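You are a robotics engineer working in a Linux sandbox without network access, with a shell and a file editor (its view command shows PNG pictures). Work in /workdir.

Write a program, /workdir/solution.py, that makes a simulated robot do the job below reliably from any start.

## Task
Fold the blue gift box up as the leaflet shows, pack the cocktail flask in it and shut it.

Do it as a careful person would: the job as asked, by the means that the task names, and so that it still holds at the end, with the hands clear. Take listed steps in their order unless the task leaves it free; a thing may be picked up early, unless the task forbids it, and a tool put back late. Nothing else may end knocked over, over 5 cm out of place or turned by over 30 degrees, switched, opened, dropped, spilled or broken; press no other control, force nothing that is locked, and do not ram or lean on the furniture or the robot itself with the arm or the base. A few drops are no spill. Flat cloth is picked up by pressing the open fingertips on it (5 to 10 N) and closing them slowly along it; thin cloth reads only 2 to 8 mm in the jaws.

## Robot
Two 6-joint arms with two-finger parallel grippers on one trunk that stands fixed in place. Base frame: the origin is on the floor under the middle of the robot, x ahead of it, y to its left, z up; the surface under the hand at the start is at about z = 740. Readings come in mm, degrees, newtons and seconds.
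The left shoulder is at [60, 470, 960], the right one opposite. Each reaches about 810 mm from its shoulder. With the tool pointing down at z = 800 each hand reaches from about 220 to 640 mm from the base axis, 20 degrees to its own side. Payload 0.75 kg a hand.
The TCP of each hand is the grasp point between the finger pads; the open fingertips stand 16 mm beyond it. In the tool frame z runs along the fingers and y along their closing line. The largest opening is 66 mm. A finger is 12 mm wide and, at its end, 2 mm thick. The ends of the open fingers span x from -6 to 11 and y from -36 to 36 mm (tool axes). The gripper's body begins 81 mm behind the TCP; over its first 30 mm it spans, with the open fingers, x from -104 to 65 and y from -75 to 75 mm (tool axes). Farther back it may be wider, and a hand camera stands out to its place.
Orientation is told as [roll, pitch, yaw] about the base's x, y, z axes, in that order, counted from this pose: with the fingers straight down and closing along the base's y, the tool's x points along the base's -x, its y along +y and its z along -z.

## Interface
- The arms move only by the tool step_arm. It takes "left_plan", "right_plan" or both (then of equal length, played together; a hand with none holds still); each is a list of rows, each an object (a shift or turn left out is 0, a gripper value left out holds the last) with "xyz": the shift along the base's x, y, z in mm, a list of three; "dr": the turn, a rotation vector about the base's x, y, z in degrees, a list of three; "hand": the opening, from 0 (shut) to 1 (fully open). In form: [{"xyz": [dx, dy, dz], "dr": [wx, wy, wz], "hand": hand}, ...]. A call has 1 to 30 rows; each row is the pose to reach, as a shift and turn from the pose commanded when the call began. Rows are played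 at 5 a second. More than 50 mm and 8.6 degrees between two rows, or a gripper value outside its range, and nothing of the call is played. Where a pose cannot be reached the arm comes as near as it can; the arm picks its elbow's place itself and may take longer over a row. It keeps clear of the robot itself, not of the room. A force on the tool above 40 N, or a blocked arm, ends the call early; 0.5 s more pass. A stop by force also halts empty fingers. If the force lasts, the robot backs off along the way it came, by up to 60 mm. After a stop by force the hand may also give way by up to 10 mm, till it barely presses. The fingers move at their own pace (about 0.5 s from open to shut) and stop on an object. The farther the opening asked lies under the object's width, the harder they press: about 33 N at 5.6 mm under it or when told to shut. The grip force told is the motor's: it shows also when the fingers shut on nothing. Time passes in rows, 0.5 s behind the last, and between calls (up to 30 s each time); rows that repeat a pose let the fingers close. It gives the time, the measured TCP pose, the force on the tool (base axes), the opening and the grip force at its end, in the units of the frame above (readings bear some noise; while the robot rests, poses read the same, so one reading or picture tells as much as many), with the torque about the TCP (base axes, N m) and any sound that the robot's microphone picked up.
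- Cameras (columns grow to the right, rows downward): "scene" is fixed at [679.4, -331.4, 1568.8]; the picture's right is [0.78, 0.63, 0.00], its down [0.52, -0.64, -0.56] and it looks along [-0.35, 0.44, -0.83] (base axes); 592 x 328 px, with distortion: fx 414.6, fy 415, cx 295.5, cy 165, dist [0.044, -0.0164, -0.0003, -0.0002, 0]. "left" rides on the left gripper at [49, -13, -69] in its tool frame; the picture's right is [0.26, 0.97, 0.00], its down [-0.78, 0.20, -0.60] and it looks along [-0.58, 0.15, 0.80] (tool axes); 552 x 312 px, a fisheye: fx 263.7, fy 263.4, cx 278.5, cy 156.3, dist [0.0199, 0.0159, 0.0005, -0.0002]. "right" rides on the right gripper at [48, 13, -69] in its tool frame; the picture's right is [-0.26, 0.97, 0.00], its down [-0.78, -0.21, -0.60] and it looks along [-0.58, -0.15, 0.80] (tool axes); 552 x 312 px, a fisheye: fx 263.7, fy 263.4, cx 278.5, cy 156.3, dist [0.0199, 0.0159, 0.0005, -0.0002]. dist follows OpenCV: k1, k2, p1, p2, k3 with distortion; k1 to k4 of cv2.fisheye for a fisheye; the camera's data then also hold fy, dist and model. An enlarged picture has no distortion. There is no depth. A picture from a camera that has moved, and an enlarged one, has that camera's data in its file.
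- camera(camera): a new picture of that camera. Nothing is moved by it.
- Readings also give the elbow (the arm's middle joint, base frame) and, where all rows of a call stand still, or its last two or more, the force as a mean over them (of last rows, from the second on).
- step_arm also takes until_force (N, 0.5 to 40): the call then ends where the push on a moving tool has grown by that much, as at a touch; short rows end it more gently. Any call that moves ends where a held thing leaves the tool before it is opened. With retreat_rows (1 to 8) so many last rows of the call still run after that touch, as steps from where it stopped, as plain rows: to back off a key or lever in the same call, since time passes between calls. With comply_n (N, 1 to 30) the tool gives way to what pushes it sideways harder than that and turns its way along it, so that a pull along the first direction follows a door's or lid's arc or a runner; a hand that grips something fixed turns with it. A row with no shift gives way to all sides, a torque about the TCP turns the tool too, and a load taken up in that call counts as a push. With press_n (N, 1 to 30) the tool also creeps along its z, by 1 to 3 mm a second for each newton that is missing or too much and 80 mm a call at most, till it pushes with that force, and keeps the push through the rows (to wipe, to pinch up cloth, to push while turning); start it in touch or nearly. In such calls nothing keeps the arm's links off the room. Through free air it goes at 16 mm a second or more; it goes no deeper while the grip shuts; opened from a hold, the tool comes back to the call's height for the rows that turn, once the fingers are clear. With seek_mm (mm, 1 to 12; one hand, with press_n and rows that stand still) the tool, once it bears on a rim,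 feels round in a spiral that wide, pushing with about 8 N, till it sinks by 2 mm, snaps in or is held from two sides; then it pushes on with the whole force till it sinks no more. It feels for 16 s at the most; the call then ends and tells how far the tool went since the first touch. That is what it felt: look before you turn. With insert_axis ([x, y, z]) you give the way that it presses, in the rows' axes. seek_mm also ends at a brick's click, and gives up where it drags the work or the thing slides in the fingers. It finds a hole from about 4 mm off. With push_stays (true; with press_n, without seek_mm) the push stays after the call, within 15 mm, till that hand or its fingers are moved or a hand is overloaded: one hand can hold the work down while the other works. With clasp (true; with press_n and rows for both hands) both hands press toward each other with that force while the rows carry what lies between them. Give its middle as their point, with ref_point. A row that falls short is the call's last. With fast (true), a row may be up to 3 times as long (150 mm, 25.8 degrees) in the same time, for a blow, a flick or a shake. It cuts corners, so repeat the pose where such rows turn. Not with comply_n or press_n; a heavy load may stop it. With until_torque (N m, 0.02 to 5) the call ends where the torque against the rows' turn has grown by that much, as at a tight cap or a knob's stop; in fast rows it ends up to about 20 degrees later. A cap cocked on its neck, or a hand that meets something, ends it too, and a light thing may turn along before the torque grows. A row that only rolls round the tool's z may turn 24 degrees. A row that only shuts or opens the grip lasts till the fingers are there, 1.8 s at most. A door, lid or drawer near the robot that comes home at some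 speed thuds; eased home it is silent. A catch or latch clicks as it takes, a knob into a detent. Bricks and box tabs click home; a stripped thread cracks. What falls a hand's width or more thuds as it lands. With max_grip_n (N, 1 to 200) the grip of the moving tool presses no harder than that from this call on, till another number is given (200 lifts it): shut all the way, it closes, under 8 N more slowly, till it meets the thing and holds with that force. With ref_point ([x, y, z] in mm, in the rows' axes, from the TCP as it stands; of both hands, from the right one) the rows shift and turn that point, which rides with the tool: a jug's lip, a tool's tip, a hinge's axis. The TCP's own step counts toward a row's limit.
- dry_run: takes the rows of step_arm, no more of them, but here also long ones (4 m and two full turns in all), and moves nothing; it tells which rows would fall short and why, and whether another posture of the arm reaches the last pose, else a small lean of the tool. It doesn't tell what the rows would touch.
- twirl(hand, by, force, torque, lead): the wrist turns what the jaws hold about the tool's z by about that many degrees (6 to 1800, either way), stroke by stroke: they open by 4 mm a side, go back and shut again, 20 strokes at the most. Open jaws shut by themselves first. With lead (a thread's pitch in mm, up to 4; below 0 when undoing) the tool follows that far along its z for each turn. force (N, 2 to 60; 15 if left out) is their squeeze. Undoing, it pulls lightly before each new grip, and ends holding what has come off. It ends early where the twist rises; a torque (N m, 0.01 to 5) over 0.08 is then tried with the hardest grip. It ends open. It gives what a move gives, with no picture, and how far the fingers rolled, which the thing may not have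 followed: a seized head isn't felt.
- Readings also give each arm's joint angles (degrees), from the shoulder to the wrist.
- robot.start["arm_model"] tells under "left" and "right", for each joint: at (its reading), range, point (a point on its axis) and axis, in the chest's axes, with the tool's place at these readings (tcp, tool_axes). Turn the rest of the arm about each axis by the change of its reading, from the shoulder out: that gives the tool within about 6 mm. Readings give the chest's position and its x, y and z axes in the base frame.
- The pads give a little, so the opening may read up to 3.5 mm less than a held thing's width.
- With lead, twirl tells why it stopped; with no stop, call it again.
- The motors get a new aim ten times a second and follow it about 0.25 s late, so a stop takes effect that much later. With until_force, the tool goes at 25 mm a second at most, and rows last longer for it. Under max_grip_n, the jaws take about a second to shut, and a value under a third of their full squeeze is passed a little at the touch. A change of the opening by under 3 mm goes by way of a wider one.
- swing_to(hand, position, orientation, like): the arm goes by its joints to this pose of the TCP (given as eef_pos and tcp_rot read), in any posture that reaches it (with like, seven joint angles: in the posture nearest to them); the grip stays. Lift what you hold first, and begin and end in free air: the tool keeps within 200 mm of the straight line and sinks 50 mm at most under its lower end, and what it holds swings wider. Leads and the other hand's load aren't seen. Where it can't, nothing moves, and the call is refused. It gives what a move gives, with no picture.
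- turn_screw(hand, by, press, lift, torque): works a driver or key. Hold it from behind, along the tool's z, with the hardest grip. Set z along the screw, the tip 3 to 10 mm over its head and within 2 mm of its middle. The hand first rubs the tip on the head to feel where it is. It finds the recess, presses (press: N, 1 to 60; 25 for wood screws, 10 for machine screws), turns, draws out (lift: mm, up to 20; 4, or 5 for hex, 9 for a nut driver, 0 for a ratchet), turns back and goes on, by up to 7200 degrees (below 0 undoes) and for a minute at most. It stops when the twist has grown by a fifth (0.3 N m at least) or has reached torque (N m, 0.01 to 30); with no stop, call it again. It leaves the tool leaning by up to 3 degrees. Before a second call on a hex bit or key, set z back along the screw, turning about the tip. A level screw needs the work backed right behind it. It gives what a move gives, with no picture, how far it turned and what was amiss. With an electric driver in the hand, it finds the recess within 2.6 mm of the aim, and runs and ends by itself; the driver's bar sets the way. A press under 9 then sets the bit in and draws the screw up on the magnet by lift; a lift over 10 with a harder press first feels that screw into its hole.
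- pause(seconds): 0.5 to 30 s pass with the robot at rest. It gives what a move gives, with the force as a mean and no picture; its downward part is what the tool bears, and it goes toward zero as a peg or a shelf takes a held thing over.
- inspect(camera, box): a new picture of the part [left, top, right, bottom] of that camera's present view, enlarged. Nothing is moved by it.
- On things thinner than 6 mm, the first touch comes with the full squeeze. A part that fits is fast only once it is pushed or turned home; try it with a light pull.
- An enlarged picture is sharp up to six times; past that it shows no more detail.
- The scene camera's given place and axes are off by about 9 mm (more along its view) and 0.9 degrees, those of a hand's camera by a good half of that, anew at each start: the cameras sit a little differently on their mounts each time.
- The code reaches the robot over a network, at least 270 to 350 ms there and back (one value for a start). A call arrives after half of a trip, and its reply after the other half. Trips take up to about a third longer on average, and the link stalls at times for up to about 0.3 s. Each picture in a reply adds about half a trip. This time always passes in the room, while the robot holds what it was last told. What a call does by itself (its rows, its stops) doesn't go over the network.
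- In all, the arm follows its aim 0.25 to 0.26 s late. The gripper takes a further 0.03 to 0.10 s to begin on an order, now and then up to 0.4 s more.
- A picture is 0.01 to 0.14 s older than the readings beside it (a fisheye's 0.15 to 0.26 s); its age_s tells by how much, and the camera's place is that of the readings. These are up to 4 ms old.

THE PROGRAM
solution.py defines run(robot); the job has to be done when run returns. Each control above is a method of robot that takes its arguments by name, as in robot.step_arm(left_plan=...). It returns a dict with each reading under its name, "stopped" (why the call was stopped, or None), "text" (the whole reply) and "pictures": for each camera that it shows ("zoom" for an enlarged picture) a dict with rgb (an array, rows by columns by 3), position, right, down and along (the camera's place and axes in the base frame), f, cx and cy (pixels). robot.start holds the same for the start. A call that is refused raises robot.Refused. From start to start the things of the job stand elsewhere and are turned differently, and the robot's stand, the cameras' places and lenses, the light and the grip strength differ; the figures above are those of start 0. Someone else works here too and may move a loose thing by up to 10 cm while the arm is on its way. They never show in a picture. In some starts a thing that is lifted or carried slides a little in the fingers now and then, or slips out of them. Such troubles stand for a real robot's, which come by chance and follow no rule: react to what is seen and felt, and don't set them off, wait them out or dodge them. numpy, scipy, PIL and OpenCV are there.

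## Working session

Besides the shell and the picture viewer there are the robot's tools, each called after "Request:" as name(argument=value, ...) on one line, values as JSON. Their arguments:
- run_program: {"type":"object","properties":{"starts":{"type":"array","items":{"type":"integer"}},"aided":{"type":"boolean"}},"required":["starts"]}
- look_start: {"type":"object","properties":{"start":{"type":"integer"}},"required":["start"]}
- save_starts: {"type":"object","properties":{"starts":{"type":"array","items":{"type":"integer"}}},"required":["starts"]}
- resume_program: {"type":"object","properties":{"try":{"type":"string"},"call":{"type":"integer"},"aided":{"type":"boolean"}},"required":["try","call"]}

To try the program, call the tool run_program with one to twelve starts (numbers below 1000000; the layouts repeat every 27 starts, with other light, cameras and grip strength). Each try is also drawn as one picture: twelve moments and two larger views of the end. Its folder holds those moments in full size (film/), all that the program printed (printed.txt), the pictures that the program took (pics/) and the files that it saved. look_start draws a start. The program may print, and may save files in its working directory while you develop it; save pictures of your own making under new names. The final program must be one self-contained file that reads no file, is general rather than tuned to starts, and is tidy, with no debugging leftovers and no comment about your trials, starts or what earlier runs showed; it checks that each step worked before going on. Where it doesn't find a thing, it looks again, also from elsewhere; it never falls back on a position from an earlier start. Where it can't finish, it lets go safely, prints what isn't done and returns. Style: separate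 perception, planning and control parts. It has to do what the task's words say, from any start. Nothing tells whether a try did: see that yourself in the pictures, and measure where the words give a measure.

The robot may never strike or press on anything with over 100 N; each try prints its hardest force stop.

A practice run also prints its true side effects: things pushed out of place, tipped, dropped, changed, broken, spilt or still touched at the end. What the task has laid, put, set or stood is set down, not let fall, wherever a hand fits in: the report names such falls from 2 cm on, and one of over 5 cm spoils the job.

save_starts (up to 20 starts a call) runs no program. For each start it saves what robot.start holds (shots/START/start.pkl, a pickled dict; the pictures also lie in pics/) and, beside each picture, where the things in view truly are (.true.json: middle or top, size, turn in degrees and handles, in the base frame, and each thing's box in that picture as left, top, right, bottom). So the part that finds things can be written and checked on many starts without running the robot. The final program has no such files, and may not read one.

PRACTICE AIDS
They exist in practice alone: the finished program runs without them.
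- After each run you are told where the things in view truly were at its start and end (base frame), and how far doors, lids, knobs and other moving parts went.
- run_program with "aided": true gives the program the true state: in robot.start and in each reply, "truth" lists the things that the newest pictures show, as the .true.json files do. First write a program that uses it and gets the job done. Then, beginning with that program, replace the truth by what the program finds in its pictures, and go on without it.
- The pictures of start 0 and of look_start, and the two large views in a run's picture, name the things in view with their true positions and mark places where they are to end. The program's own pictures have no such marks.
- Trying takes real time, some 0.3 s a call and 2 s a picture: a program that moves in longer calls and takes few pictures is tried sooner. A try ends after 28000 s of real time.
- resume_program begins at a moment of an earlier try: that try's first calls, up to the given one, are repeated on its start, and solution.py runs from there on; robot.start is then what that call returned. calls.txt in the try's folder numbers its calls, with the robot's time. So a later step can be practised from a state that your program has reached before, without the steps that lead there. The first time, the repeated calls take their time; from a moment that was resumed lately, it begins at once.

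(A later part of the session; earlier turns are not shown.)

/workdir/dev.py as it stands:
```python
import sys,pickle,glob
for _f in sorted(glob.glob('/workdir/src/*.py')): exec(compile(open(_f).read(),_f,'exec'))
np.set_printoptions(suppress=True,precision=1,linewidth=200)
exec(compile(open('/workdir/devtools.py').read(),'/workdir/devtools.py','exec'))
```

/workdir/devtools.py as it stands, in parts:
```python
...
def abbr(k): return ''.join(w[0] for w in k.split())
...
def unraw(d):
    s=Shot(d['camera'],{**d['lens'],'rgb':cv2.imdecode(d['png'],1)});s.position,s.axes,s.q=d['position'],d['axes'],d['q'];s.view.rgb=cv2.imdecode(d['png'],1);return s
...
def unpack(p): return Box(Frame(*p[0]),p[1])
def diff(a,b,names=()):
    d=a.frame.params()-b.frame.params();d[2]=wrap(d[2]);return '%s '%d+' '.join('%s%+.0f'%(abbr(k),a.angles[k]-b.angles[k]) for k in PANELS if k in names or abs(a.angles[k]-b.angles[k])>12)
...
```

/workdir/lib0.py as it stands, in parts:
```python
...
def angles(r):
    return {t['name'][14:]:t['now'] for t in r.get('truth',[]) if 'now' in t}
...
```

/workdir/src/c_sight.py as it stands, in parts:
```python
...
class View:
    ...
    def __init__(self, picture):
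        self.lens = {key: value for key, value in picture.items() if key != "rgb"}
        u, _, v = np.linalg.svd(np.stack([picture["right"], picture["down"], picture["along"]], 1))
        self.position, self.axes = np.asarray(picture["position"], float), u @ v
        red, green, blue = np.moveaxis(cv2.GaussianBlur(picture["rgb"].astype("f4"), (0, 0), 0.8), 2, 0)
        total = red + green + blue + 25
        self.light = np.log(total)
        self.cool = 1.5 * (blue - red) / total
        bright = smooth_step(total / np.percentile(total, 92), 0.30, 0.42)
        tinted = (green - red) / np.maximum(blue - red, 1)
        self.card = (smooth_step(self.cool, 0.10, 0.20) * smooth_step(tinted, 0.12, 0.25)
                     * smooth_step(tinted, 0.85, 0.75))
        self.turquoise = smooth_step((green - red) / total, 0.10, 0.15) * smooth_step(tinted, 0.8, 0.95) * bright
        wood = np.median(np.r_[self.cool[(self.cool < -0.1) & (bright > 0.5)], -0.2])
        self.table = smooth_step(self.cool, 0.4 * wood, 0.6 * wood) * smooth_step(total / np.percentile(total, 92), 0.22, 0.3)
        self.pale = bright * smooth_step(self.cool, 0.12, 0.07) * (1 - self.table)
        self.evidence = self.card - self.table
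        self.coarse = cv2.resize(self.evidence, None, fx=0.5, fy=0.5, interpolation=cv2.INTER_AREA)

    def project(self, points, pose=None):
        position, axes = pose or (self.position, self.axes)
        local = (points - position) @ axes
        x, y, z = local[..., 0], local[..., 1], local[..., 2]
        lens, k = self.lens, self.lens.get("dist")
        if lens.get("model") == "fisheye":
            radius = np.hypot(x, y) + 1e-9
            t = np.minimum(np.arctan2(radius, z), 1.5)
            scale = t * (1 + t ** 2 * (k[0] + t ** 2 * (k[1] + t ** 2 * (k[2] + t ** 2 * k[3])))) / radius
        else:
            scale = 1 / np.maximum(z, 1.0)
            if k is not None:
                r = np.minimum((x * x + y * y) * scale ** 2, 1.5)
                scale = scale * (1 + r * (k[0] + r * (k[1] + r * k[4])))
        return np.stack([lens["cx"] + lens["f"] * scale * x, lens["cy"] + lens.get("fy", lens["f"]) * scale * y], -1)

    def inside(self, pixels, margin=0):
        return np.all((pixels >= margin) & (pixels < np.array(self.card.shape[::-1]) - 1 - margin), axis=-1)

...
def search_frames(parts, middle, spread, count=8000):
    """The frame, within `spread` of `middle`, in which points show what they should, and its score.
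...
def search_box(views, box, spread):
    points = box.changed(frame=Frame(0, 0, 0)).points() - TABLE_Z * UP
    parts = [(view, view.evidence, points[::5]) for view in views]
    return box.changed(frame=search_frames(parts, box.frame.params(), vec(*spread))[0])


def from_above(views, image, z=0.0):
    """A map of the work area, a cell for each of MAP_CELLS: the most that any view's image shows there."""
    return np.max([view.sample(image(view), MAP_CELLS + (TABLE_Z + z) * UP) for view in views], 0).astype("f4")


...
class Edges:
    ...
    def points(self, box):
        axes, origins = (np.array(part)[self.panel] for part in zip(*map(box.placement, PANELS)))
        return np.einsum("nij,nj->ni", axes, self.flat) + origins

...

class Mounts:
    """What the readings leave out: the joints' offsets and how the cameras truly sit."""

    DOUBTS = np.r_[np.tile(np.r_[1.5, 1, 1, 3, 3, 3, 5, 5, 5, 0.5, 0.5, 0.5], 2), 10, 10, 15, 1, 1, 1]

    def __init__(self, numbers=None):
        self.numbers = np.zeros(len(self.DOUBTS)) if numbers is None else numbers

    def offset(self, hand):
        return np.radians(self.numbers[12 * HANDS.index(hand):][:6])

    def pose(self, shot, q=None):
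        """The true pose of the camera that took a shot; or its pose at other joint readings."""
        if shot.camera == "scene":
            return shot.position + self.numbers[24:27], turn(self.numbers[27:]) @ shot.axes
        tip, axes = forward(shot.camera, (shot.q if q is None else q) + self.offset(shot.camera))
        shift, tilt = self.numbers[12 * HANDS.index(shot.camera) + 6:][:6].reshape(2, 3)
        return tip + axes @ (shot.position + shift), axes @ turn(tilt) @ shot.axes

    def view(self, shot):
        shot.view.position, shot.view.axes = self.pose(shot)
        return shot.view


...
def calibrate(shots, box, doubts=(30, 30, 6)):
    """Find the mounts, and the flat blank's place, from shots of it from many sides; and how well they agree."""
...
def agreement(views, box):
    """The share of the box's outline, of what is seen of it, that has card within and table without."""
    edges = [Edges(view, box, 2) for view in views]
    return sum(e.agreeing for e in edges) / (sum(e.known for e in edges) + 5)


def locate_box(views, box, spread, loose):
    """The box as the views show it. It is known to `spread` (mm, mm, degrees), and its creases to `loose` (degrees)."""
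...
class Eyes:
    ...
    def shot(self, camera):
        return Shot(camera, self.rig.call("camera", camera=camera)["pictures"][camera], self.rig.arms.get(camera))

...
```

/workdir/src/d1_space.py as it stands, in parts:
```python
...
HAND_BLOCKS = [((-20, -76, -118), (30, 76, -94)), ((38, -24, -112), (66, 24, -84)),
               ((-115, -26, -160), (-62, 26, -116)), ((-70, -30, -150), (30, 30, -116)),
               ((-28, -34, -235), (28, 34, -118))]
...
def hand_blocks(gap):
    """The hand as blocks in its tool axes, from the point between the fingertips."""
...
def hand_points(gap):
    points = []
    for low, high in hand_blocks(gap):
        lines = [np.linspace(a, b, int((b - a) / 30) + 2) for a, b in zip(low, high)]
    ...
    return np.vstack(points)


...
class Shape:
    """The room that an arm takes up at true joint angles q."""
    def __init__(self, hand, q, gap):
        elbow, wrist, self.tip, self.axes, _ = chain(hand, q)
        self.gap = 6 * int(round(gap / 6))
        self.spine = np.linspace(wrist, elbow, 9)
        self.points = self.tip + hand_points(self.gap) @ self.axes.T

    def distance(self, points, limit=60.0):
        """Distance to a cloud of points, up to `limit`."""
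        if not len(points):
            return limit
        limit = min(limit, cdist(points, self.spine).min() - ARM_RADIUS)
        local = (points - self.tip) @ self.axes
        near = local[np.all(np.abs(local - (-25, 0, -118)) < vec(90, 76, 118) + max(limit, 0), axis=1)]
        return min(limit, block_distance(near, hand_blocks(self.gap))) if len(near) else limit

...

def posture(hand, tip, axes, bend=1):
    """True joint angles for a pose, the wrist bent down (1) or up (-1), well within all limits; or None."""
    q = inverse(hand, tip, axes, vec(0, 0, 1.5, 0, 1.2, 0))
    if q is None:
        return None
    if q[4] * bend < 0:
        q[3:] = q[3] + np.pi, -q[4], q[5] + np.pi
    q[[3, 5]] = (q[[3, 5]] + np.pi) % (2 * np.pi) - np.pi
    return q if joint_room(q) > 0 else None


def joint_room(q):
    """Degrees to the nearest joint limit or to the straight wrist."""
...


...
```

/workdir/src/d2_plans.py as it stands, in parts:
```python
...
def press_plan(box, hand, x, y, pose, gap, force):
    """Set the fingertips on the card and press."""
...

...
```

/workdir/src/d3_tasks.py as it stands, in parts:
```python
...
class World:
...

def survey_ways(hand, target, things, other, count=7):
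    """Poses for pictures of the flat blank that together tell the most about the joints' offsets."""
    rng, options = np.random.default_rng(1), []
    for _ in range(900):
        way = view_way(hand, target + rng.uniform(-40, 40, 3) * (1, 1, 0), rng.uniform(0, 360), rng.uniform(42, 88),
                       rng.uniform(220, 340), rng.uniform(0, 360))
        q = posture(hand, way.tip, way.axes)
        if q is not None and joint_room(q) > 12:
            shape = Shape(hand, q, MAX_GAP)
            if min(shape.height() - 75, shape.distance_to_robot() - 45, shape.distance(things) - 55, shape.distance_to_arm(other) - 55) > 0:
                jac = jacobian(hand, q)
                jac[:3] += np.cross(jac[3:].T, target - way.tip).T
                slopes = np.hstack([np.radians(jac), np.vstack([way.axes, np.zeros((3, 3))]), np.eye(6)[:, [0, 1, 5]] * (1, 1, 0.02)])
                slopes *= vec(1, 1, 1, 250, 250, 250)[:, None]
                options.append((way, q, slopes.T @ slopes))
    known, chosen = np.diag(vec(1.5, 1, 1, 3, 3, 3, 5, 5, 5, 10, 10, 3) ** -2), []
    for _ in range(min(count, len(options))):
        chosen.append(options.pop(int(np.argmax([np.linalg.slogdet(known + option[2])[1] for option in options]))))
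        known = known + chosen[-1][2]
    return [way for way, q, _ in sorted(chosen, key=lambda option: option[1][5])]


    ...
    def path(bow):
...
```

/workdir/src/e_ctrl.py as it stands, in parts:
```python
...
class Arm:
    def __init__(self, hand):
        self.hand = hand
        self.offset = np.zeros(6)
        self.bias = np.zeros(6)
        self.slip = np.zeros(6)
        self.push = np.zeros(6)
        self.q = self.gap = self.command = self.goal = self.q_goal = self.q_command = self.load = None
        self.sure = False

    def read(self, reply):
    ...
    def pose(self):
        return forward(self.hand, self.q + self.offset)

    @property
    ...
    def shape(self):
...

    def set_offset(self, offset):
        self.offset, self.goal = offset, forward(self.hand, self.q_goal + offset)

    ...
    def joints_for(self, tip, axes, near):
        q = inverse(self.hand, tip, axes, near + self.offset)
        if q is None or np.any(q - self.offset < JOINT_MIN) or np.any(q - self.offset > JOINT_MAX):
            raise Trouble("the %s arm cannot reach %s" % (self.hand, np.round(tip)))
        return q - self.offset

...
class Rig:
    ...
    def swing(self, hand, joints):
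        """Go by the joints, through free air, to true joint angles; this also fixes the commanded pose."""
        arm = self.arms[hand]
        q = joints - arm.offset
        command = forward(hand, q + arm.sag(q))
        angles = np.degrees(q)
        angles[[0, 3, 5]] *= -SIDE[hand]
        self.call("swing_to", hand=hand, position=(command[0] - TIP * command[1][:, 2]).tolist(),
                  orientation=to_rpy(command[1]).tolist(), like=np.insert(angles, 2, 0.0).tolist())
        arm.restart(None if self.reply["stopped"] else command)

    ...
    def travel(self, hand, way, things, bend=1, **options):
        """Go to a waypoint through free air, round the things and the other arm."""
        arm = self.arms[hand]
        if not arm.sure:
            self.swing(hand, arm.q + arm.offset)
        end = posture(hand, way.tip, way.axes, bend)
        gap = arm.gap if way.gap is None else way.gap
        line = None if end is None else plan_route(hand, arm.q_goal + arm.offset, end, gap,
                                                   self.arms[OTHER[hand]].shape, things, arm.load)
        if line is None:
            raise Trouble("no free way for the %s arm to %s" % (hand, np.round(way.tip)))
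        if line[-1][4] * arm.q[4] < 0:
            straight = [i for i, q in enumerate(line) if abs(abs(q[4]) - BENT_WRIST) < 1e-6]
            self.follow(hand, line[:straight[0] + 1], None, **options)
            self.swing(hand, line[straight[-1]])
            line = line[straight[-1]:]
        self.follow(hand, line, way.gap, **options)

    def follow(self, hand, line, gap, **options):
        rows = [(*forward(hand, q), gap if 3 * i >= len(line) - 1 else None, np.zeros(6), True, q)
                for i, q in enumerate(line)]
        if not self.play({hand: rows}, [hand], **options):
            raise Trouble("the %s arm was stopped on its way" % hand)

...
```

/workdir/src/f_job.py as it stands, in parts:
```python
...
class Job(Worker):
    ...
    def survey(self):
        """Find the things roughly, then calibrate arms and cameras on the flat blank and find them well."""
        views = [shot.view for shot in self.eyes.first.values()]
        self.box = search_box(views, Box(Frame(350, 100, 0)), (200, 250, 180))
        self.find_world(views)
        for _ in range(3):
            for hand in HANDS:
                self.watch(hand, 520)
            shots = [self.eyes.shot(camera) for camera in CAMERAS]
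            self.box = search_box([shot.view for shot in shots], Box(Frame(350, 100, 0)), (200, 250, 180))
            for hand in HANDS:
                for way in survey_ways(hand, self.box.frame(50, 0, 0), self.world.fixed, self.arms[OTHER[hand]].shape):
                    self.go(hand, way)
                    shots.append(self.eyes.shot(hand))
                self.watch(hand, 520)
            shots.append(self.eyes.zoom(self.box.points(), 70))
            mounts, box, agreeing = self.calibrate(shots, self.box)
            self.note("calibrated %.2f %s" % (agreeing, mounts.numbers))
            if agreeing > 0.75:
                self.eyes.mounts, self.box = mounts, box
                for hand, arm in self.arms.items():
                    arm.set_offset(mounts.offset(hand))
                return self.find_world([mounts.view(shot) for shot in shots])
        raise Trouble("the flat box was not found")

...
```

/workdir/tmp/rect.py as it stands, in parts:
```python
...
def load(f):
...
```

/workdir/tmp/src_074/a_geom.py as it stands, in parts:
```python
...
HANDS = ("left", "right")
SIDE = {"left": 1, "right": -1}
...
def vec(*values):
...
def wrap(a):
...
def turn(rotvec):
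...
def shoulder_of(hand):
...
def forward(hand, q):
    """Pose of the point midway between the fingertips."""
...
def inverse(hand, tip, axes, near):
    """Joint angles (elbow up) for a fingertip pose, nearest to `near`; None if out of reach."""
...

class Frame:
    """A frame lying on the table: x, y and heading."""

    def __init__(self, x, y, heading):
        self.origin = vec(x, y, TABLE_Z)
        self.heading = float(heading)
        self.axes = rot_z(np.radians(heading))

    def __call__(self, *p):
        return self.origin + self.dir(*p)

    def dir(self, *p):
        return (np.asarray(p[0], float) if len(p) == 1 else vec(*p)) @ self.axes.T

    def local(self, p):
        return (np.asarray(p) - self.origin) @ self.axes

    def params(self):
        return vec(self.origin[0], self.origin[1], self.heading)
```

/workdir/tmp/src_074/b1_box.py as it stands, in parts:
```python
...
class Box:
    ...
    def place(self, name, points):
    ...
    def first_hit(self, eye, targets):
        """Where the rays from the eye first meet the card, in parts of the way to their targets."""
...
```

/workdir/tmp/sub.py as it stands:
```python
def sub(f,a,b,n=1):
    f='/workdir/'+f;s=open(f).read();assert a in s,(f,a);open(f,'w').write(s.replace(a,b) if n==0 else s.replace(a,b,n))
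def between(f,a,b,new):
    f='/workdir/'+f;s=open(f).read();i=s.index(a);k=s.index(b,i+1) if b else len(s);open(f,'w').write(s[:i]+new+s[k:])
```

```bash
cd /workdir; cat > tmp/e1.py <<'E'
exec(open('/workdir/tmp/sub.py').read())
sub('src/a_geom.py','''class Frame:
''','''class Build:
    """How an arm differs from its readings: its joints' offsets, and the shift and the tilt of its shoulder."""

    DOUBTS = vec(1.2, 0.5, 0.5, 3, 2, 3, 4, 4, 2, 0.35, 0.35)

    def __init__(self, hand, numbers=0 * DOUBTS):
        self.hand, self.offset, self.tilt = hand, np.radians(numbers[:6]), turn((*numbers[9:], 0))
        self.shift = shoulder_of(hand) + numbers[6:9] - self.tilt @ shoulder_of(hand)

    def pose(self, q):
        """The true pose at these joint readings."""
        tip, axes = forward(self.hand, q + self.offset)
        return self.tilt @ tip + self.shift, self.tilt @ axes

    def inward(self, tip, axes):
        """A true pose as the arm's kinematics see it."""
        return (tip - self.shift) @ self.tilt, self.tilt.T @ axes


class Frame:
''')
between('src/c_sight.py','class Mounts:','    def view(self, shot):','''class Mounts:
    """What the readings leave out: how the arms are built and how the cameras sit."""

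    HAND_DOUBTS = np.r_[Build.DOUBTS, 5, 5, 5, 0.4, 0.4, 0.4]
    DOUBTS = np.r_[HAND_DOUBTS, HAND_DOUBTS, 10, 10, 15, 1, 1, 1]

    def __init__(self, numbers=0 * DOUBTS):
        self.numbers = numbers
        parts = dict(zip(HANDS, numbers[:-6].reshape(2, -1)))
        self.builds = {hand: Build(hand, part[:-6]) for hand, part in parts.items()}
        self.cameras = {name: (part[-6:-3], turn(part[-3:])) for name, part in {**parts, "scene": numbers}.items()}

    def pose(self, shot, q=None):
        """The true pose of the camera that took a shot; or its pose at other joint readings."""
        shift, tilt = self.cameras[shot.camera]
        if shot.camera == "scene":
            return shot.position + shift, tilt @ shot.axes
        tip, axes = self.builds[shot.camera].pose(shot.q if q is None else q)
        return tip + axes @ (shot.position + shift), axes @ tilt @ shot.axes

''')
f='src/e_ctrl.py'
sub(f,"        self.offset = np.zeros(6)\n","        self.build = Build(hand)\n")
sub(f,'''        return forward(self.hand, self.q + self.offset)
''','''        return self.build.pose(self.q)

    @property
    def offset(self):
        return self.build.offset
''')
sub(f,'''    def set_offset(self, offset):
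        self.offset, self.goal = offset, forward(self.hand, self.q_goal + offset)''','''    def calibrate(self, build):
        self.build, self.goal = build, build.pose(self.q_goal)''')
sub(f,"q = inverse(self.hand, tip, axes, near + self.offset)","q = inverse(self.hand, *self.build.inward(tip, axes), near + self.offset)")
sub(f,"end = posture(hand, way.tip, way.axes, bend)\n        gap","end = posture(hand, *arm.build.inward(way.tip, way.axes), bend, -8)\n        gap")
sub(f,"        rows = [(*forward(hand, q), gap if","        arm = self.arms[hand]\n        rows = [(*arm.build.pose(q - arm.offset), gap if")
sub('src/d1_space.py','def posture(hand, tip, axes, bend=1):','def posture(hand, tip, axes, bend=1, room=0.0):')
sub('src/d1_space.py','return q if joint_room(q) > 0 else None','return q if joint_room(q) > room else None')
sub('src/e_ctrl.py','bend, -8)','bend, -4)')
sub('src/f_job.py','arm.set_offset(mounts.offset(hand))','arm.calibrate(mounts.builds[hand])')
between('src/d3_tasks.py','                slopes = np.hstack','                slopes *=','''                stand = np.vstack([np.c_[np.eye(3), np.radians(np.cross(np.eye(3)[:2], target - shoulder_of(hand)).T)],
                                   np.c_[np.zeros((3, 3)), np.radians(np.eye(3)[:, :2])]])
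                slopes = np.hstack([np.radians(jac), stand, np.vstack([way.axes, np.zeros((3, 3))])])
''')
sub('src/d3_tasks.py','np.diag(vec(1.5, 1, 1, 3, 3, 3, 5, 5, 5, 10, 10, 3) ** -2)','np.diag(Mounts.HAND_DOUBTS[:-3] ** -2)')
sub('src/d3_tasks.py','other, count=7)','other, count=9)')
E
python3 tmp/e1.py; cat > tmp/c6.py <<'E'
exec(open('/workdir/dev.py').read())
for run in sys.argv[1:]:
    d=pickle.load(open('/workdir/runs/%s/cal.pkl'%run,'rb'));T=unpack(d['true'])
    shots=[unraw(s) for s in d['shots']];t=time.time();m,b,ag=calibrate(shots,unpack(d['box']));t=time.time()-t
    shots=[unraw(s) for s in d['shots']];m2,b2,ag2=calibrate(shots,T,(.1,.1,.05));s=''
    for h in HANDS:
        w=press_plan(T,h,0,SIDE[h]*90,(0,SIDE[h]*20,90),0,0)[1][1][0];q=posture(h,w.tip,w.axes)
        if q is not None: s+=' %s %s'%(h[0],b.frame.local(m.builds[h].pose(q)[0])-b2.frame.local(m2.builds[h].pose(q)[0]))
    print(run,'guess',diff(unpack(d['box']),T),'free',diff(b,T),'%.2f %.2f %.0fs'%(ag,ag2,t),s)
    pickle.dump(m2.numbers,open('/workdir/runs/%s/mounts2.pkl'%run,'wb'))
E
export OMP_NUM_THREADS=1; (python3 tmp/c6.py 074_start{9,0,5,14} & python3 tmp/c6.py 074_start{4,16,10,25}; wait)
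```

```text
074_start4 guess [ 4.2 -9.4 -0.3]  free [-3.3  2.5  0.4]  0.98 0.98 2s  r [-0. -0.  0.]
074_start16 guess [ 1.2  3.1 -1.5]  free [1.9 1.2 0.2]  0.96 0.96 2s  l [-0. -0. -0.] r [-0.1  0.   0. ]
074_start10 guess [  21.    71.3 -129.3]  free [   2.2   56.8 -120.1]  0.16 0.98 1s 
074_start25 guess [ 14.7 -31.8   1.9]  free [0.5 3.3 0.4]  0.99 0.99 2s  l [ 0. -0. -0.]
074_start9 guess [ 8.9 -9.  -0.7]  free [ 2.  -1.6 -0.5]  0.98 0.98 2s  l [-0.2 -0.1 -0. ] r [ 0.1 -0.   0. ]
074_start0 guess [-2.  19.3 -3.8]  free [ 0.8 -3.2 -0.3]  0.96 0.96 2s  l [-0.  0.  0.] r [ 0.  0. -0.]
074_start5 guess [-1.5 41.8  2.1]  free [-1.5 -1.4  0.3]  0.96 0.95 1s 
074_start14 guess [-11.1 -16.   -7.2]  free [ 2.5 -0.9 -0.2]  0.98 0.98 2s  l [-0. -0.  0.]
```

```bash
cd /workdir; cat > tmp/c7.py <<'E'
exec(open('/workdir/dev.py').read())
def draw(v,box,col=(255,0,0),img=None,k=1):
    img=cv2.resize(v.rgb,None,fx=k,fy=k) if img is None else img
    for n,p in PANELS.items(): cv2.polylines(img,[np.round((v.project(box.place(n,p.ring))+.5)*k-.5).astype(np.int32)],True,col,1)
    return img
if __name__=='__main__':
  for run in sys.argv[1:]:
    d=pickle.load(open('/workdir/runs/%s/cal.pkl'%run,'rb'));T=unpack(d['true']);shots=[unraw(s) for s in d['shots']];s=run
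    pts=Box(Frame(0,0,0)).points()[::5]-TABLE_Z*UP
    for vs in [[x.view] for x in shots[:3]]+[[x.view for x in shots[:3]]]:
        f,sc=search_frames([(v,v.evidence,pts) for v in vs],vec(350,100,0),vec(200,250,180));s+=' | %s%.2f'%(diff(Box(f),T),sc)
    print(s)
  cv2.imwrite('/workdir/tmp/m.png',np.hstack([cv2.resize(draw(x.view,T),(552,312)) for x in shots[:3]])[:,:,::-1])
E
export OMP_NUM_THREADS=1; python3 tmp/c7.py 074_start{9,0,5,14,4,16,25,10}
```

```text
074_start9 | [ 9.  -9.1 -0.7] 0.88 | [  4.   49.1 112.1] 0.61 | [24.1 -7.  -3.7] 0.72 | [ 8.9 -9.  -0.7] 1.72
074_start0 | [ 7.6  1.3 -0.7] 0.81 | [-30.8  -0.5  -1.7] 0.71 | [-0.1 41.2 -1.4] 0.95 | [-2.  19.3 -3.8] 2.23
074_start5 | [-7.4 -0.2  0.7] 0.85 | [ 8.5 41.9  0.4] 0.74 | [-4.1 48.6  1. ] 0.94 | [-1.5 41.8  2.1] 2.18
074_start14 | [ -5.2 -23.6   0.8] 0.78 | [-42.8  63.5  -7.4] 0.68 | [  7.6 -76.5   1.7] 0.58 | [-11.1 -16.   -7.2] 1.46
074_start4 | [ 47.1   4.2 124.7] 0.36 | [26.  -4.2 -0.3] 0.89 | [ -7.7 -46.7   0.4] 0.72 | [ 4.2 -9.4 -0.3] 1.79
074_start16 | [13.4  5.3  2.1] 0.19 | [ 1.  -4.8 -1.1] 0.81 | [ 0.4 21.7  3. ] 0.97 | [ 1.2  3.1 -1.5] 1.76
074_start25 | [19.3 -1.1 -1.4] 0.88 | [ 19.7 -41.3  -3.1] 0.98 | [ -27.    23.3 -113. ] 0.56 | [ 14.7 -31.8   1.9] 2.00
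074_start10 | [-21.    2.   -0.2] 0.89 | [ 16.3 -72.    0.3] 0.96 | [ 7.  22.6 -3.9] 0.94 | [  21.    71.3 -129.3] 2.16
```

View /workdir/tmp/m.png

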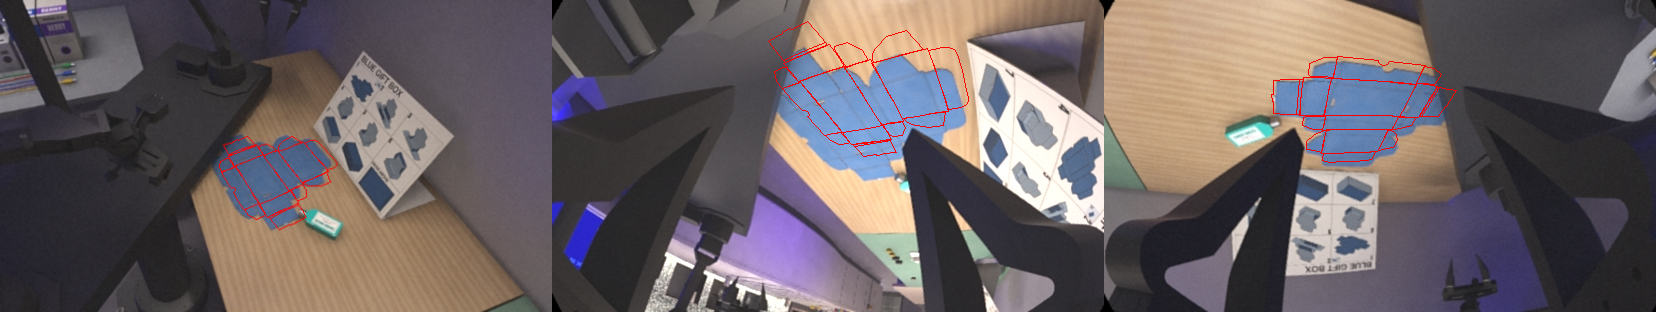

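```bash
cd /workdir; cat > tmp/e2.py <<'E'
exec(open('/workdir/tmp/sub.py').read())
sub('src/c_sight.py','''def from_above(''','''def search_blank(views):
    """The flat blank, anywhere, as most of the views show it; their cameras' poses may be well off."""
    points = Box(Frame(0, 0, 0)).points()[::5] - TABLE_Z * UP
    found = [search_frames([(view, view.evidence, points)], vec(350, 100, 0), vec(200, 250, 180), 5000) for view in views]
    poses, weights = np.array([frame.params() for frame, _ in found]), np.maximum([score for _, score in found], 0.01) ** 3
    apart = poses - poses[:, None]
    apart[..., 2] = wrap(apart[..., 2])
    votes = weights * np.all(np.abs(apart) < (110, 110, 16), axis=2)
    best = np.argmax(votes.sum(1) + 0.1 * weights)
    return Box(Frame(*(poses[best] + votes[best] @ apart[best] / votes[best].sum())))


def from_above(''')
f='src/f_job.py'
sub(f,'self.box = search_box(views, Box(Frame(350, 100, 0)), (200, 250, 180))','self.box = search_blank(views)')
sub(f,'self.box = search_box([shot.view for shot in shots], Box(Frame(350, 100, 0)), (200, 250, 180))','self.box = search_blank([shot.view for shot in shots] + views)')
sub(f,'self.calibrate(shots, self.box)','self.calibrate(shots, search_blank([shot.view for shot in shots]))')
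E
python3 tmp/e2.py; cat > tmp/l1.py <<'E'
exec(open('/workdir/tmp/c7.py').read().split("if __name__")[0])
def load(f):
    d=pickle.load(open(f,'rb'));m2=os.path.dirname(f)+'/mounts2.pkl';m=Mounts(pickle.load(open(m2,'rb')) if os.path.exists(m2) else d['mounts'])
    d['views']=[m.view(unraw(s)) for s in d['shots']];d['T']=unpack(d['true']);d['G']=unpack(d['guess']);return d
def stage(f):
    n=int(f[-7:-4]);return [os.path.basename(c)[7:-4] for c in sorted(glob.glob(os.path.dirname(f)+'/ck_*')) if int(os.path.basename(c)[3:6])<n][-1]
if __name__=='__main__':
  for run in sys.argv[1:]:
    for f in sorted(glob.glob('/workdir/runs/%s/look_*.pkl'%run)):
        d=load(f)
        if not d['doubts']: continue
        b,sd=locate_box(d['views'],d['G'],d['spread'],d['doubts']);e=b.frame.params()-d['T'].frame.params()
        bad={abbr(k):'%+.0f(%.0f)'%(b.angles[k]-d['T'].angles[k],s) for k,s in zip(d['doubts'],sd[3:]) if abs(b.angles[k]-d['T'].angles[k])>3.5}
        print(run[-2:],f[-7:-4],stage(f)[:14],''.join(s['camera'][0] for s in d['shots']),e,'%.2f'%agreement(d['views'],b),*[k+v for k,v in bad.items()])
E
export OMP_NUM_THREADS=1; python3 tmp/l1.py 074_start9 > tmp/o1 & python3 tmp/l1.py 074_start0 >tmp/o2; wait; paste tmp/o1 tmp/o2 | expand -t 75
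```

```text
t9 080 raise_wall_bac slr [ 0.3 -0.  -0. ] 0.97                            t0 094 raise_wall_bac slr [-0.2  0.3 -0.2] 0.98
t9 103 raise_wall_bac slr [ 0.2 -0.2  0. ] 0.98 rbe+4(1)                   t0 117 raise_wall_bac slr [-0.3  0.  -0.2] 0.88 lbe+11(1) rbe+4(1)
t9 120 raise_wall_fro slr [ 0.1 -0.1  0.1] 0.95                            t0 134 raise_wall_fro slr [-0.1  0.  -0.1] 0.96
t9 137 raise_wall_fro slr [ 0.3  0.3 -0.1] 0.95                            t0 151 raise_wall_fro slr [ 0.1  0.8 -0.1] 0.94
t9 157 raise_wall_fro slr [ 0.4  0.8 -0.3] 0.93                            t0 167 raise_wall_fro slr [ 0.2  0.7 -0.1] 0.97
t9 185 raise_wall_fro slr [ 0.2  0.1 -0.1] 0.92 fw+4(0)                    t0 187 raise_wall_fro slr [-0.2  1.3 -0.1] 0.94
t9 199 prepare_side_l slr [0.5 0.1 0. ] 0.93                               t0 215 raise_wall_fro slr [-0.   0.5 -0.2] 0.89 fw+4(0)
t9 209 prepare_side_l slr [ 0.6 -0.1 -0.1] 0.90 lfe-33(2)                  t0 229 prepare_side_l slr [ 1.1 -0.3 -0. ] 0.92 lbe+5(2)
t9 219 prepare_side_l slr [ 0.3 -0.2  0. ] 0.87 lbe+7(3)                   t0 239 prepare_side_l slr [ 0.9 -0.5 -0.2] 0.89 lfe+10(3)
t9 238 raise_flap_lef slr [12.5 -0.9 -0.1] 0.55 low-28(3) lwt+21(7) liw+13(6) bw+7(0)                                                                 t0 252 prepare_side_l slr [-8.2 -0.2  2.2] 0.66
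t9 248 raise_flap_lef slr [ 0.9 -0.2 -0.4] 0.92                            t0 271 raise_flap_lef slr [-6.9 -0.1  2. ] 0.71
t9 265 prepare_side_r slr [ 1.5 -0.4 -0.4] 0.73 rbe+4(1)                   t0 278 raise_flap_lef slr [-5.6 -0.5  1.3] 0.78 fw+10(0)
t9 275 prepare_side_r slr [ 2.6 -0.5 -0.6] 0.75                            t0 295 prepare_side_r slr [-5.4 -1.3  1.3] 0.72 rfe+8(1)
t9 285 prepare_side_r slr [ 1.7 -1.  -0.4] 0.74                            t0 308 prepare_side_r slr [-5.  -1.5  1.2] 0.75 rfe-10(15)
t9 304 raise_flap_rig slr [ 9.7 -3.4  0.5] 0.70 row+5(1) rwt-20(5) bw+6(0) t0 321 prepare_side_r slr [-11.3  -3.    3.5] 0.40
t9 336 lock_sides slr [ 0.3 -0.9  0.4] 0.90                                t0 337 raise_flap_rig slr [-1.1 -2.5 -0.2] 0.70 rwt-11(4) riw+11(5)
t9 342 lock_sides slr [-1.7  0.1  0. ] 0.95                                t0 372 lock_sides slr [-1.3  1.2 -0.9] 0.88
t9 364 lock_sides slr [ 3.6  0.3 -1. ] 0.96                                t0 378 lock_sides slr [3.8 1.6 0.8] 0.74
t9 374 lock_sides slr [ 3.9 -0.2 -0.4] 0.98 bw+4(1)                        t0 398 lock_sides slr [-1.2  0.9  0.1] 0.90
t9 417 fold_wings slr [ 3.3 -0.1 -0.6] 0.92                                t0 408 lock_sides slr [ 3.5  0.2 -1.2] 0.88 bw+5(1)
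t9 433 fold_wings slr [ 1.2  0.5 -1.3] 0.77                                t0 451 fold_wings slr [ 2.6  0.8 -2.1] 0.84 bw+5(1) l-5(1)
t9 453 fold_wings slr [ 3.7 -0.1  0.8] 0.88                                t0 467 fold_wings slr [ 2.8  0.4 -0.8] 0.85 bw+5(2)
t9 469 fold_wings slr [ 1.1 -0.2  0.3] 0.81 llw+6(1)                       t0 487 fold_wings slr [5.5 0.9 1.6] 0.60
t9 492 shut_lid slr [ 3.  -0.4  0.1] 0.94 bw+7(1) l-7(1)                   t0 506 fold_wings slr [-14.1  -1.    2.7] 0.34 llw-35(3) bw+4(1) l-9(2)
t9 515 shut_lid slr [ 1.5 -0.5 -0.3] 0.88 l+76(1) bw+4(0)                  t0 529 shut_lid slr [ 1.9  1.  -0.9] 0.92 tf-5(1) bw+4(1) l-4(1)
                                                                           t0 552 shut_lid slr [ 2.9 -0.3 -1.1] 0.86 l+74(1)
```

```bash
cd /workdir; cat > tmp/l2.py <<'E'
exec(open('/workdir/tmp/l1.py').read().rsplit("if __name__",1)[0])
def crop(v,T,boxes,size=(520,330)):
    px=v.project(T.points());px=px[v.inside(px,-30)]
    if len(px)<5: px=np.array([[0,0],v.card.shape[::-1]])
    lo,hi=px.min(0)-12,px.max(0)+12;k=min(size[0]/(hi-lo)[0],size[1]/(hi-lo)[1],4);c=(lo+hi)/2;M=np.array([[k,0,size[0]/2-k*c[0]],[0,k,size[1]/2-k*c[1]]])
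    img=cv2.warpAffine(v.rgb,M,size,flags=cv2.INTER_CUBIC);img=(255*(img/255)**.7).astype('u1')
    for b,col in boxes:
        P=np.vstack([b.place(n,p.rim) for n,p in PANELS.items()]);vis=b.first_hit(v.position,P)>1-5/np.linalg.norm(P-v.position,axis=1)
        for p in v.project(P[vis])*k+M[:,2]: cv2.circle(img,(int(p[0]*8),int(p[1]*8)),6,col,-1,cv2.LINE_AA,3)
    return img
if __name__=='__main__':
    rows=[]
    for a in sys.argv[1:]:
        d=load('/workdir/runs/%s/look_%s.pkl'%tuple(a.split(':')));b=locate_box(d['views'],d['G'],d['spread'],d['doubts'])[0]
        ims=[crop(v,d['T'],[(d['T'],(255,255,0)),(b,(255,0,0))]) for v in d['views']];rows.append(np.hstack(ims+[0*ims[0]]*(3-len(ims))))
    cv2.imwrite('/workdir/tmp/m.png',np.vstack(rows)[:,:,::-1])
E
OMP_NUM_THREADS=1 python3 tmp/l2.py 074_start0:252 074_start9:238 074_start0:506 074_start9:492
```

```text
(no output)
```

View /workdir/tmp/m.png

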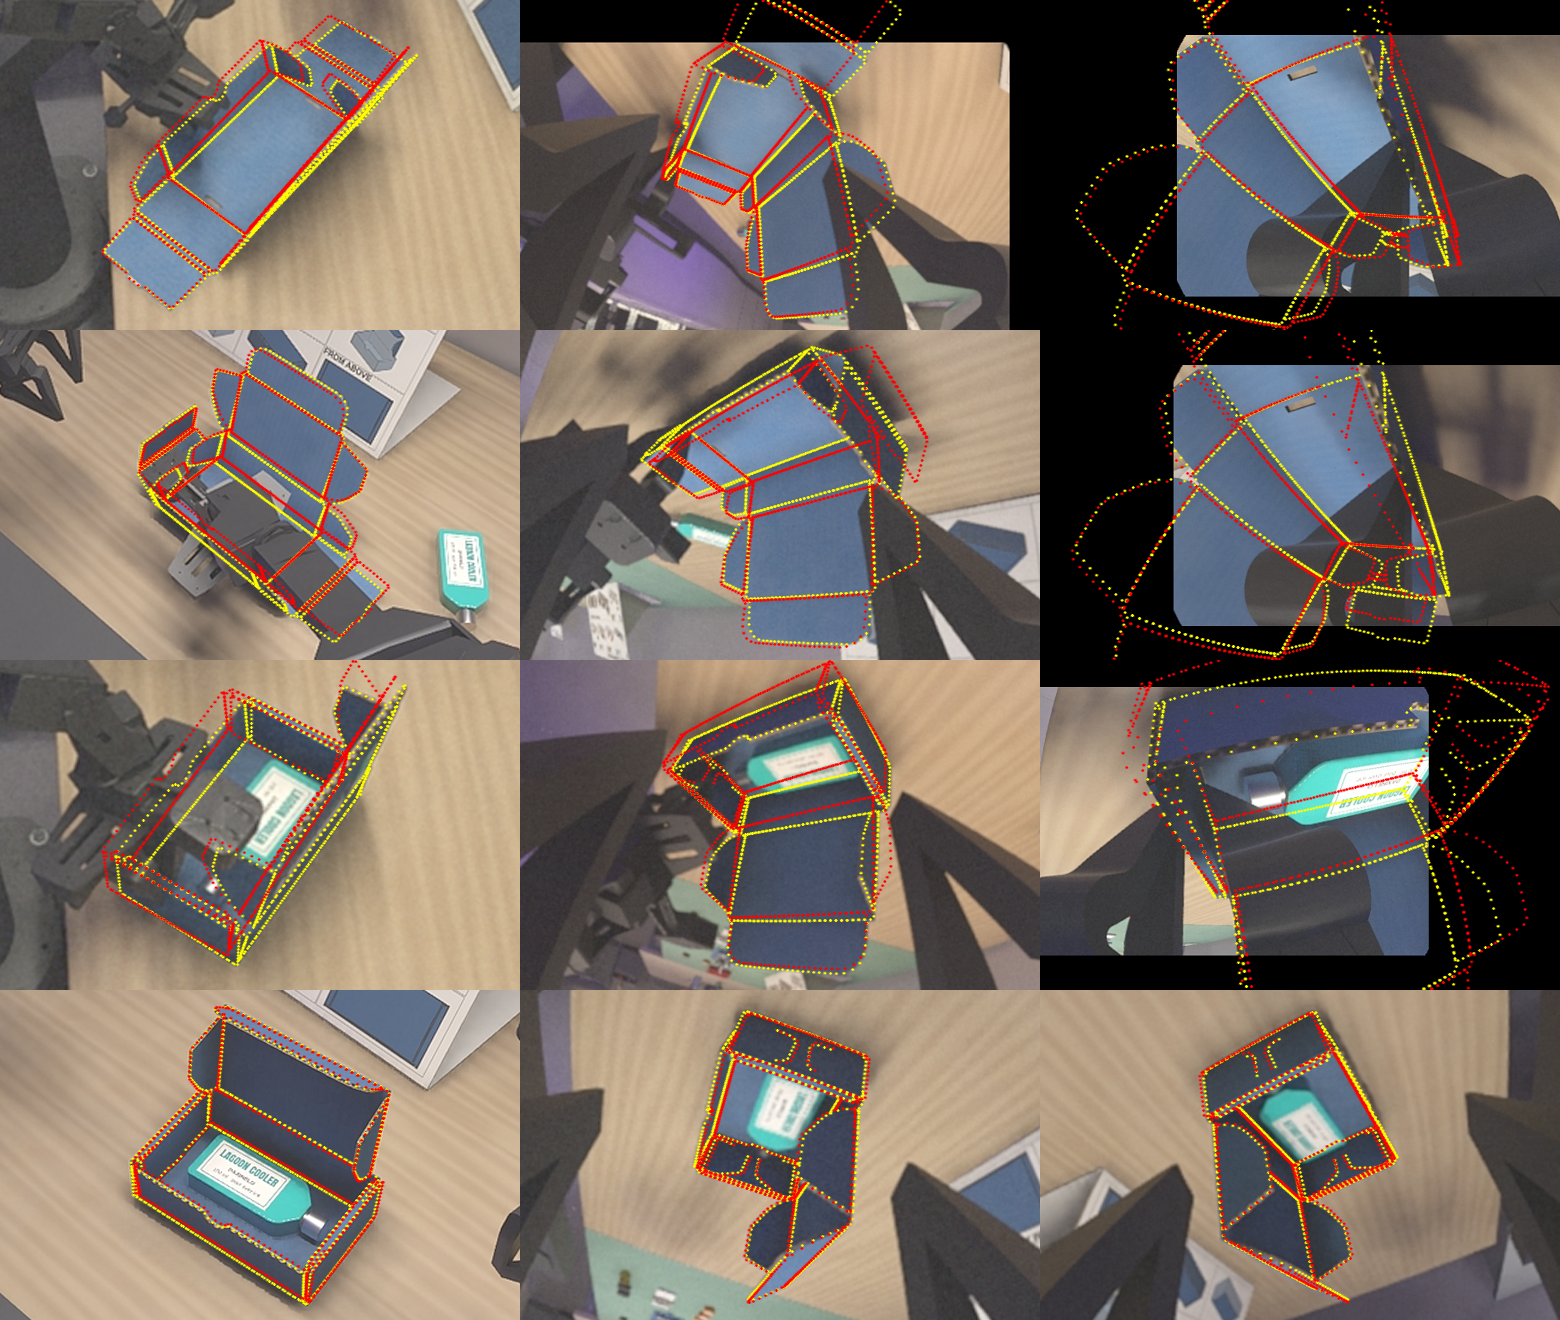

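```bash
cd /workdir
cat >> src/d1_space.py <<'E'
E
python3 - <<'E'
exec(open('/workdir/tmp/sub.py').read())
sub('src/d1_space.py','''        self.points = self.tip + hand_points(self.gap) @ self.axes.T
''','''        self.points = self.tip + hand_points(self.gap) @ self.axes.T
        self.links = (wrist, elbow), (elbow, shoulder_of(hand))

    def hulls(self, fingers_only):
        """The corners of convex bodies that hold the arm with a little to spare."""
        corners = np.array(list(product((0, 1), repeat=3)))
        blocks = hand_blocks(self.gap)[len(HAND_BLOCKS) * fingers_only:] + np.array([[-1], [1]]) * (2 if fingers_only else 5)
        bodies = [self.tip + block[corners, (0, 1, 2)] @ self.axes.T for block in blocks]
        return bodies + [np.vstack([end + 64 * (corners - 0.5) for end in link]) for link in self.links if not fingers_only]
''')
sub('src/c_sight.py','''    def project(self, points, pose=None):''','''        self.free = np.ones(total.shape, "f4")

    def hide(self, bodies):
        """Leave out the pixels that these convex bodies cover."""
        for corners in bodies:
            if np.all((corners - self.position) @ self.axes[:, 2] > 5):
                cv2.fillConvexPoly(self.free, cv2.convexHull(np.clip(self.project(corners), -3000, 3000).astype(np.int32)), 0)

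    def project(self, points, pose=None):''')
sub('src/c_sight.py','INTER_AREA)\n\n        self.free','INTER_AREA)\n        self.free')
sub('tmp/l1.py',"d['T']=unpack","[v.hide(Shape(h,*a).hulls(s['camera']==h)) for v,s in zip(d['views'],d['shots']) for h,a in d['arms'].items()];d['T']=unpack")
sub('tmp/l2.py',"cv2.warpAffine(v.rgb,","cv2.warpAffine((v.rgb+(1-v.free[...,None])*(0,25,0)).clip(0,255).astype('u1'),")
E
cat > tmp/l3.py <<'E'
exec(open('/workdir/tmp/l1.py').read().rsplit("if __name__",1)[0])
np.set_printoptions(precision=2)
for run in ['074_start%d'%s for s in (0,9,16,4,10,25)]:
    acc={}
    for f in sorted(glob.glob('/workdir/runs/%s/look_*.pkl'%run))[-12::2]:
        d=load(f)
        for v,s in zip(d['views'],d['shots']):
            P=d['T'].points();px=v.project(P);m=np.zeros(v.free.shape,'u1')
            for n,p in PANELS.items(): cv2.fillPoly(m,[np.clip(v.project(d['T'].place(n,p.rim)),-2000,2000).astype(np.int32)],1)
            m=cv2.erode(m,np.ones((7,7)))*(v.free>0)*(v.turquoise<.1)*(v.pale<.3);r=cv2.erode(1-v.free,np.ones((25,25)))*(v.table<.1)*(v.light<5.3)
            R_,G_,B_=np.moveaxis(cv2.GaussianBlur(v.rgb.astype('f4'),(0,0),.8),2,0);tint=(G_-(R_+B_)/2)/(R_+G_+B_+25)
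            for k,mm in (('card',m),('rob',r),('tab',v.table>.9)): acc.setdefault((s['camera'][0],k),[]).append(np.c_[v.cool[mm>0],tint[mm>0],v.light[mm>0]][::7])
    for c in 'slr': print(run[-2:],c,*['%s %s t%s L%s'%(k,*[np.percentile(a[:,i],[8,50,92] if i==0 else [8,92]) for i in range(3)]) for k in('card','rob') for a in [np.vstack(acc[c,k])]],'tab %.2f'%np.median(np.vstack(acc[c,'tab'])[:,0]))
E
OMP_NUM_THREADS=1 python3 tmp/l3.py
```

```text
t0 s card [0.11 0.2  0.28] t[-0.02  0.  ] L[5.01 5.79] rob [-0.05 -0.02  0.03] t[-0.02  0.01] L[4.87 5.26] tab -0.22
t0 l card [-0.03  0.16  0.25] t[-0.04 -0.01] L[4.78 5.65] rob [-0.09 -0.04  0.02] t[-0.03 -0.01] L[4.72 5.04] tab -0.26
t0 r card [0.03 0.25 0.31] t[-0.07 -0.  ] L[4.86 5.71] rob [-0.03  0.03  0.1 ] t[-0.03 -0.  ] L[4.76 5.13] tab -0.20
t9 s card [0.13 0.23 0.29] t[-0.05 -0.01] L[5.02 5.66] rob [-0.03 -0.01  0.06] t[-0.03 -0.  ] L[4.87 5.28] tab -0.19
t9 l card [-0.    0.23  0.32] t[-0.05 -0.01] L[4.89 5.75] rob [-0.05 -0.01  0.03] t[-0.02 -0.  ] L[4.84 5.15] tab -0.19
t9 r card [0.   0.2  0.29] t[-0.04 -0.01] L[4.71 5.52] rob [-0.06 -0.03  0.05] t[-0.03 -0.  ] L[4.69 5.03] tab -0.20
16 s card [0.17 0.25 0.35] t[-0.06 -0.02] L[4.89 5.75] rob [0.01 0.04 0.16] t[-0.05 -0.01] L[4.71 5.2 ] tab -0.18
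16 l card [0.1  0.24 0.3 ] t[-0.06 -0.01] L[4.82 5.81] rob [-0.03  0.02  0.09] t[-0.03 -0.01] L[4.69 5.18] tab -0.19
16 r card [0.16 0.25 0.31] t[-0.06 -0.01] L[4.9  5.51] rob [-0.03  0.01  0.08] t[-0.03 -0.  ] L[4.74 5.07] tab -0.19
t4 s card [0.27 0.29 0.32] t[-0.02 -0.01] L[5.82 6.1 ] rob [-0.01  0.03  0.09] t[-0.03 -0.01] L[4.87 5.22] tab -0.18
t4 l card [0.25 0.28 0.3 ] t[-0.03 -0.02] L[5.64 6.02] rob [-0.03  0.    0.06] t[-0.04 -0.01] L[4.77 5.11] tab -0.20
t4 r card [0.28 0.3  0.32] t[-0.03 -0.01] L[5.44 5.97] rob [-0.    0.03  0.09] t[-0.03  0.  ] L[4.8  5.09] tab -0.17
10 s card [0.16 0.26 0.28] t[-0.02 -0.01] L[5.32 5.89] rob [-0.04 -0.01  0.01] t[-0.02 -0.  ] L[4.81 5.13] tab -0.22
10 l card [0.24 0.27 0.29] t[-0.03 -0.01] L[5.79 6.26] rob [-0.04 -0.02  0.01] t[-0.02 -0.  ] L[5.07 5.24] tab -0.21
10 r card [0.25 0.27 0.3 ] t[-0.03 -0.01] L[5.63 6.11] rob [-0.01  0.04  0.09] t[-0.04 -0.01] L[4.76 5.1 ] tab -0.19
25 s card [0.25 0.28 0.3 ] t[-0.02 -0.01] L[5.78 6.02] rob [-0.02  0.01  0.06] t[-0.02 -0.  ] L[4.86 5.21] tab -0.20
25 l card [0.22 0.25 0.27] t[-0.02 -0.01] L[5.48 5.97] rob [-0.07 -0.04  0.01] t[-0.02 -0.  ] L[4.79 5.15] tab -0.23
25 r card [0.23 0.25 0.29] t[-0.03 -0.01] L[5.87 6.19] rob [-0.04  0.03  0.09] t[-0.05 -0.01] L[4.84 5.14] tab -0.21
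```

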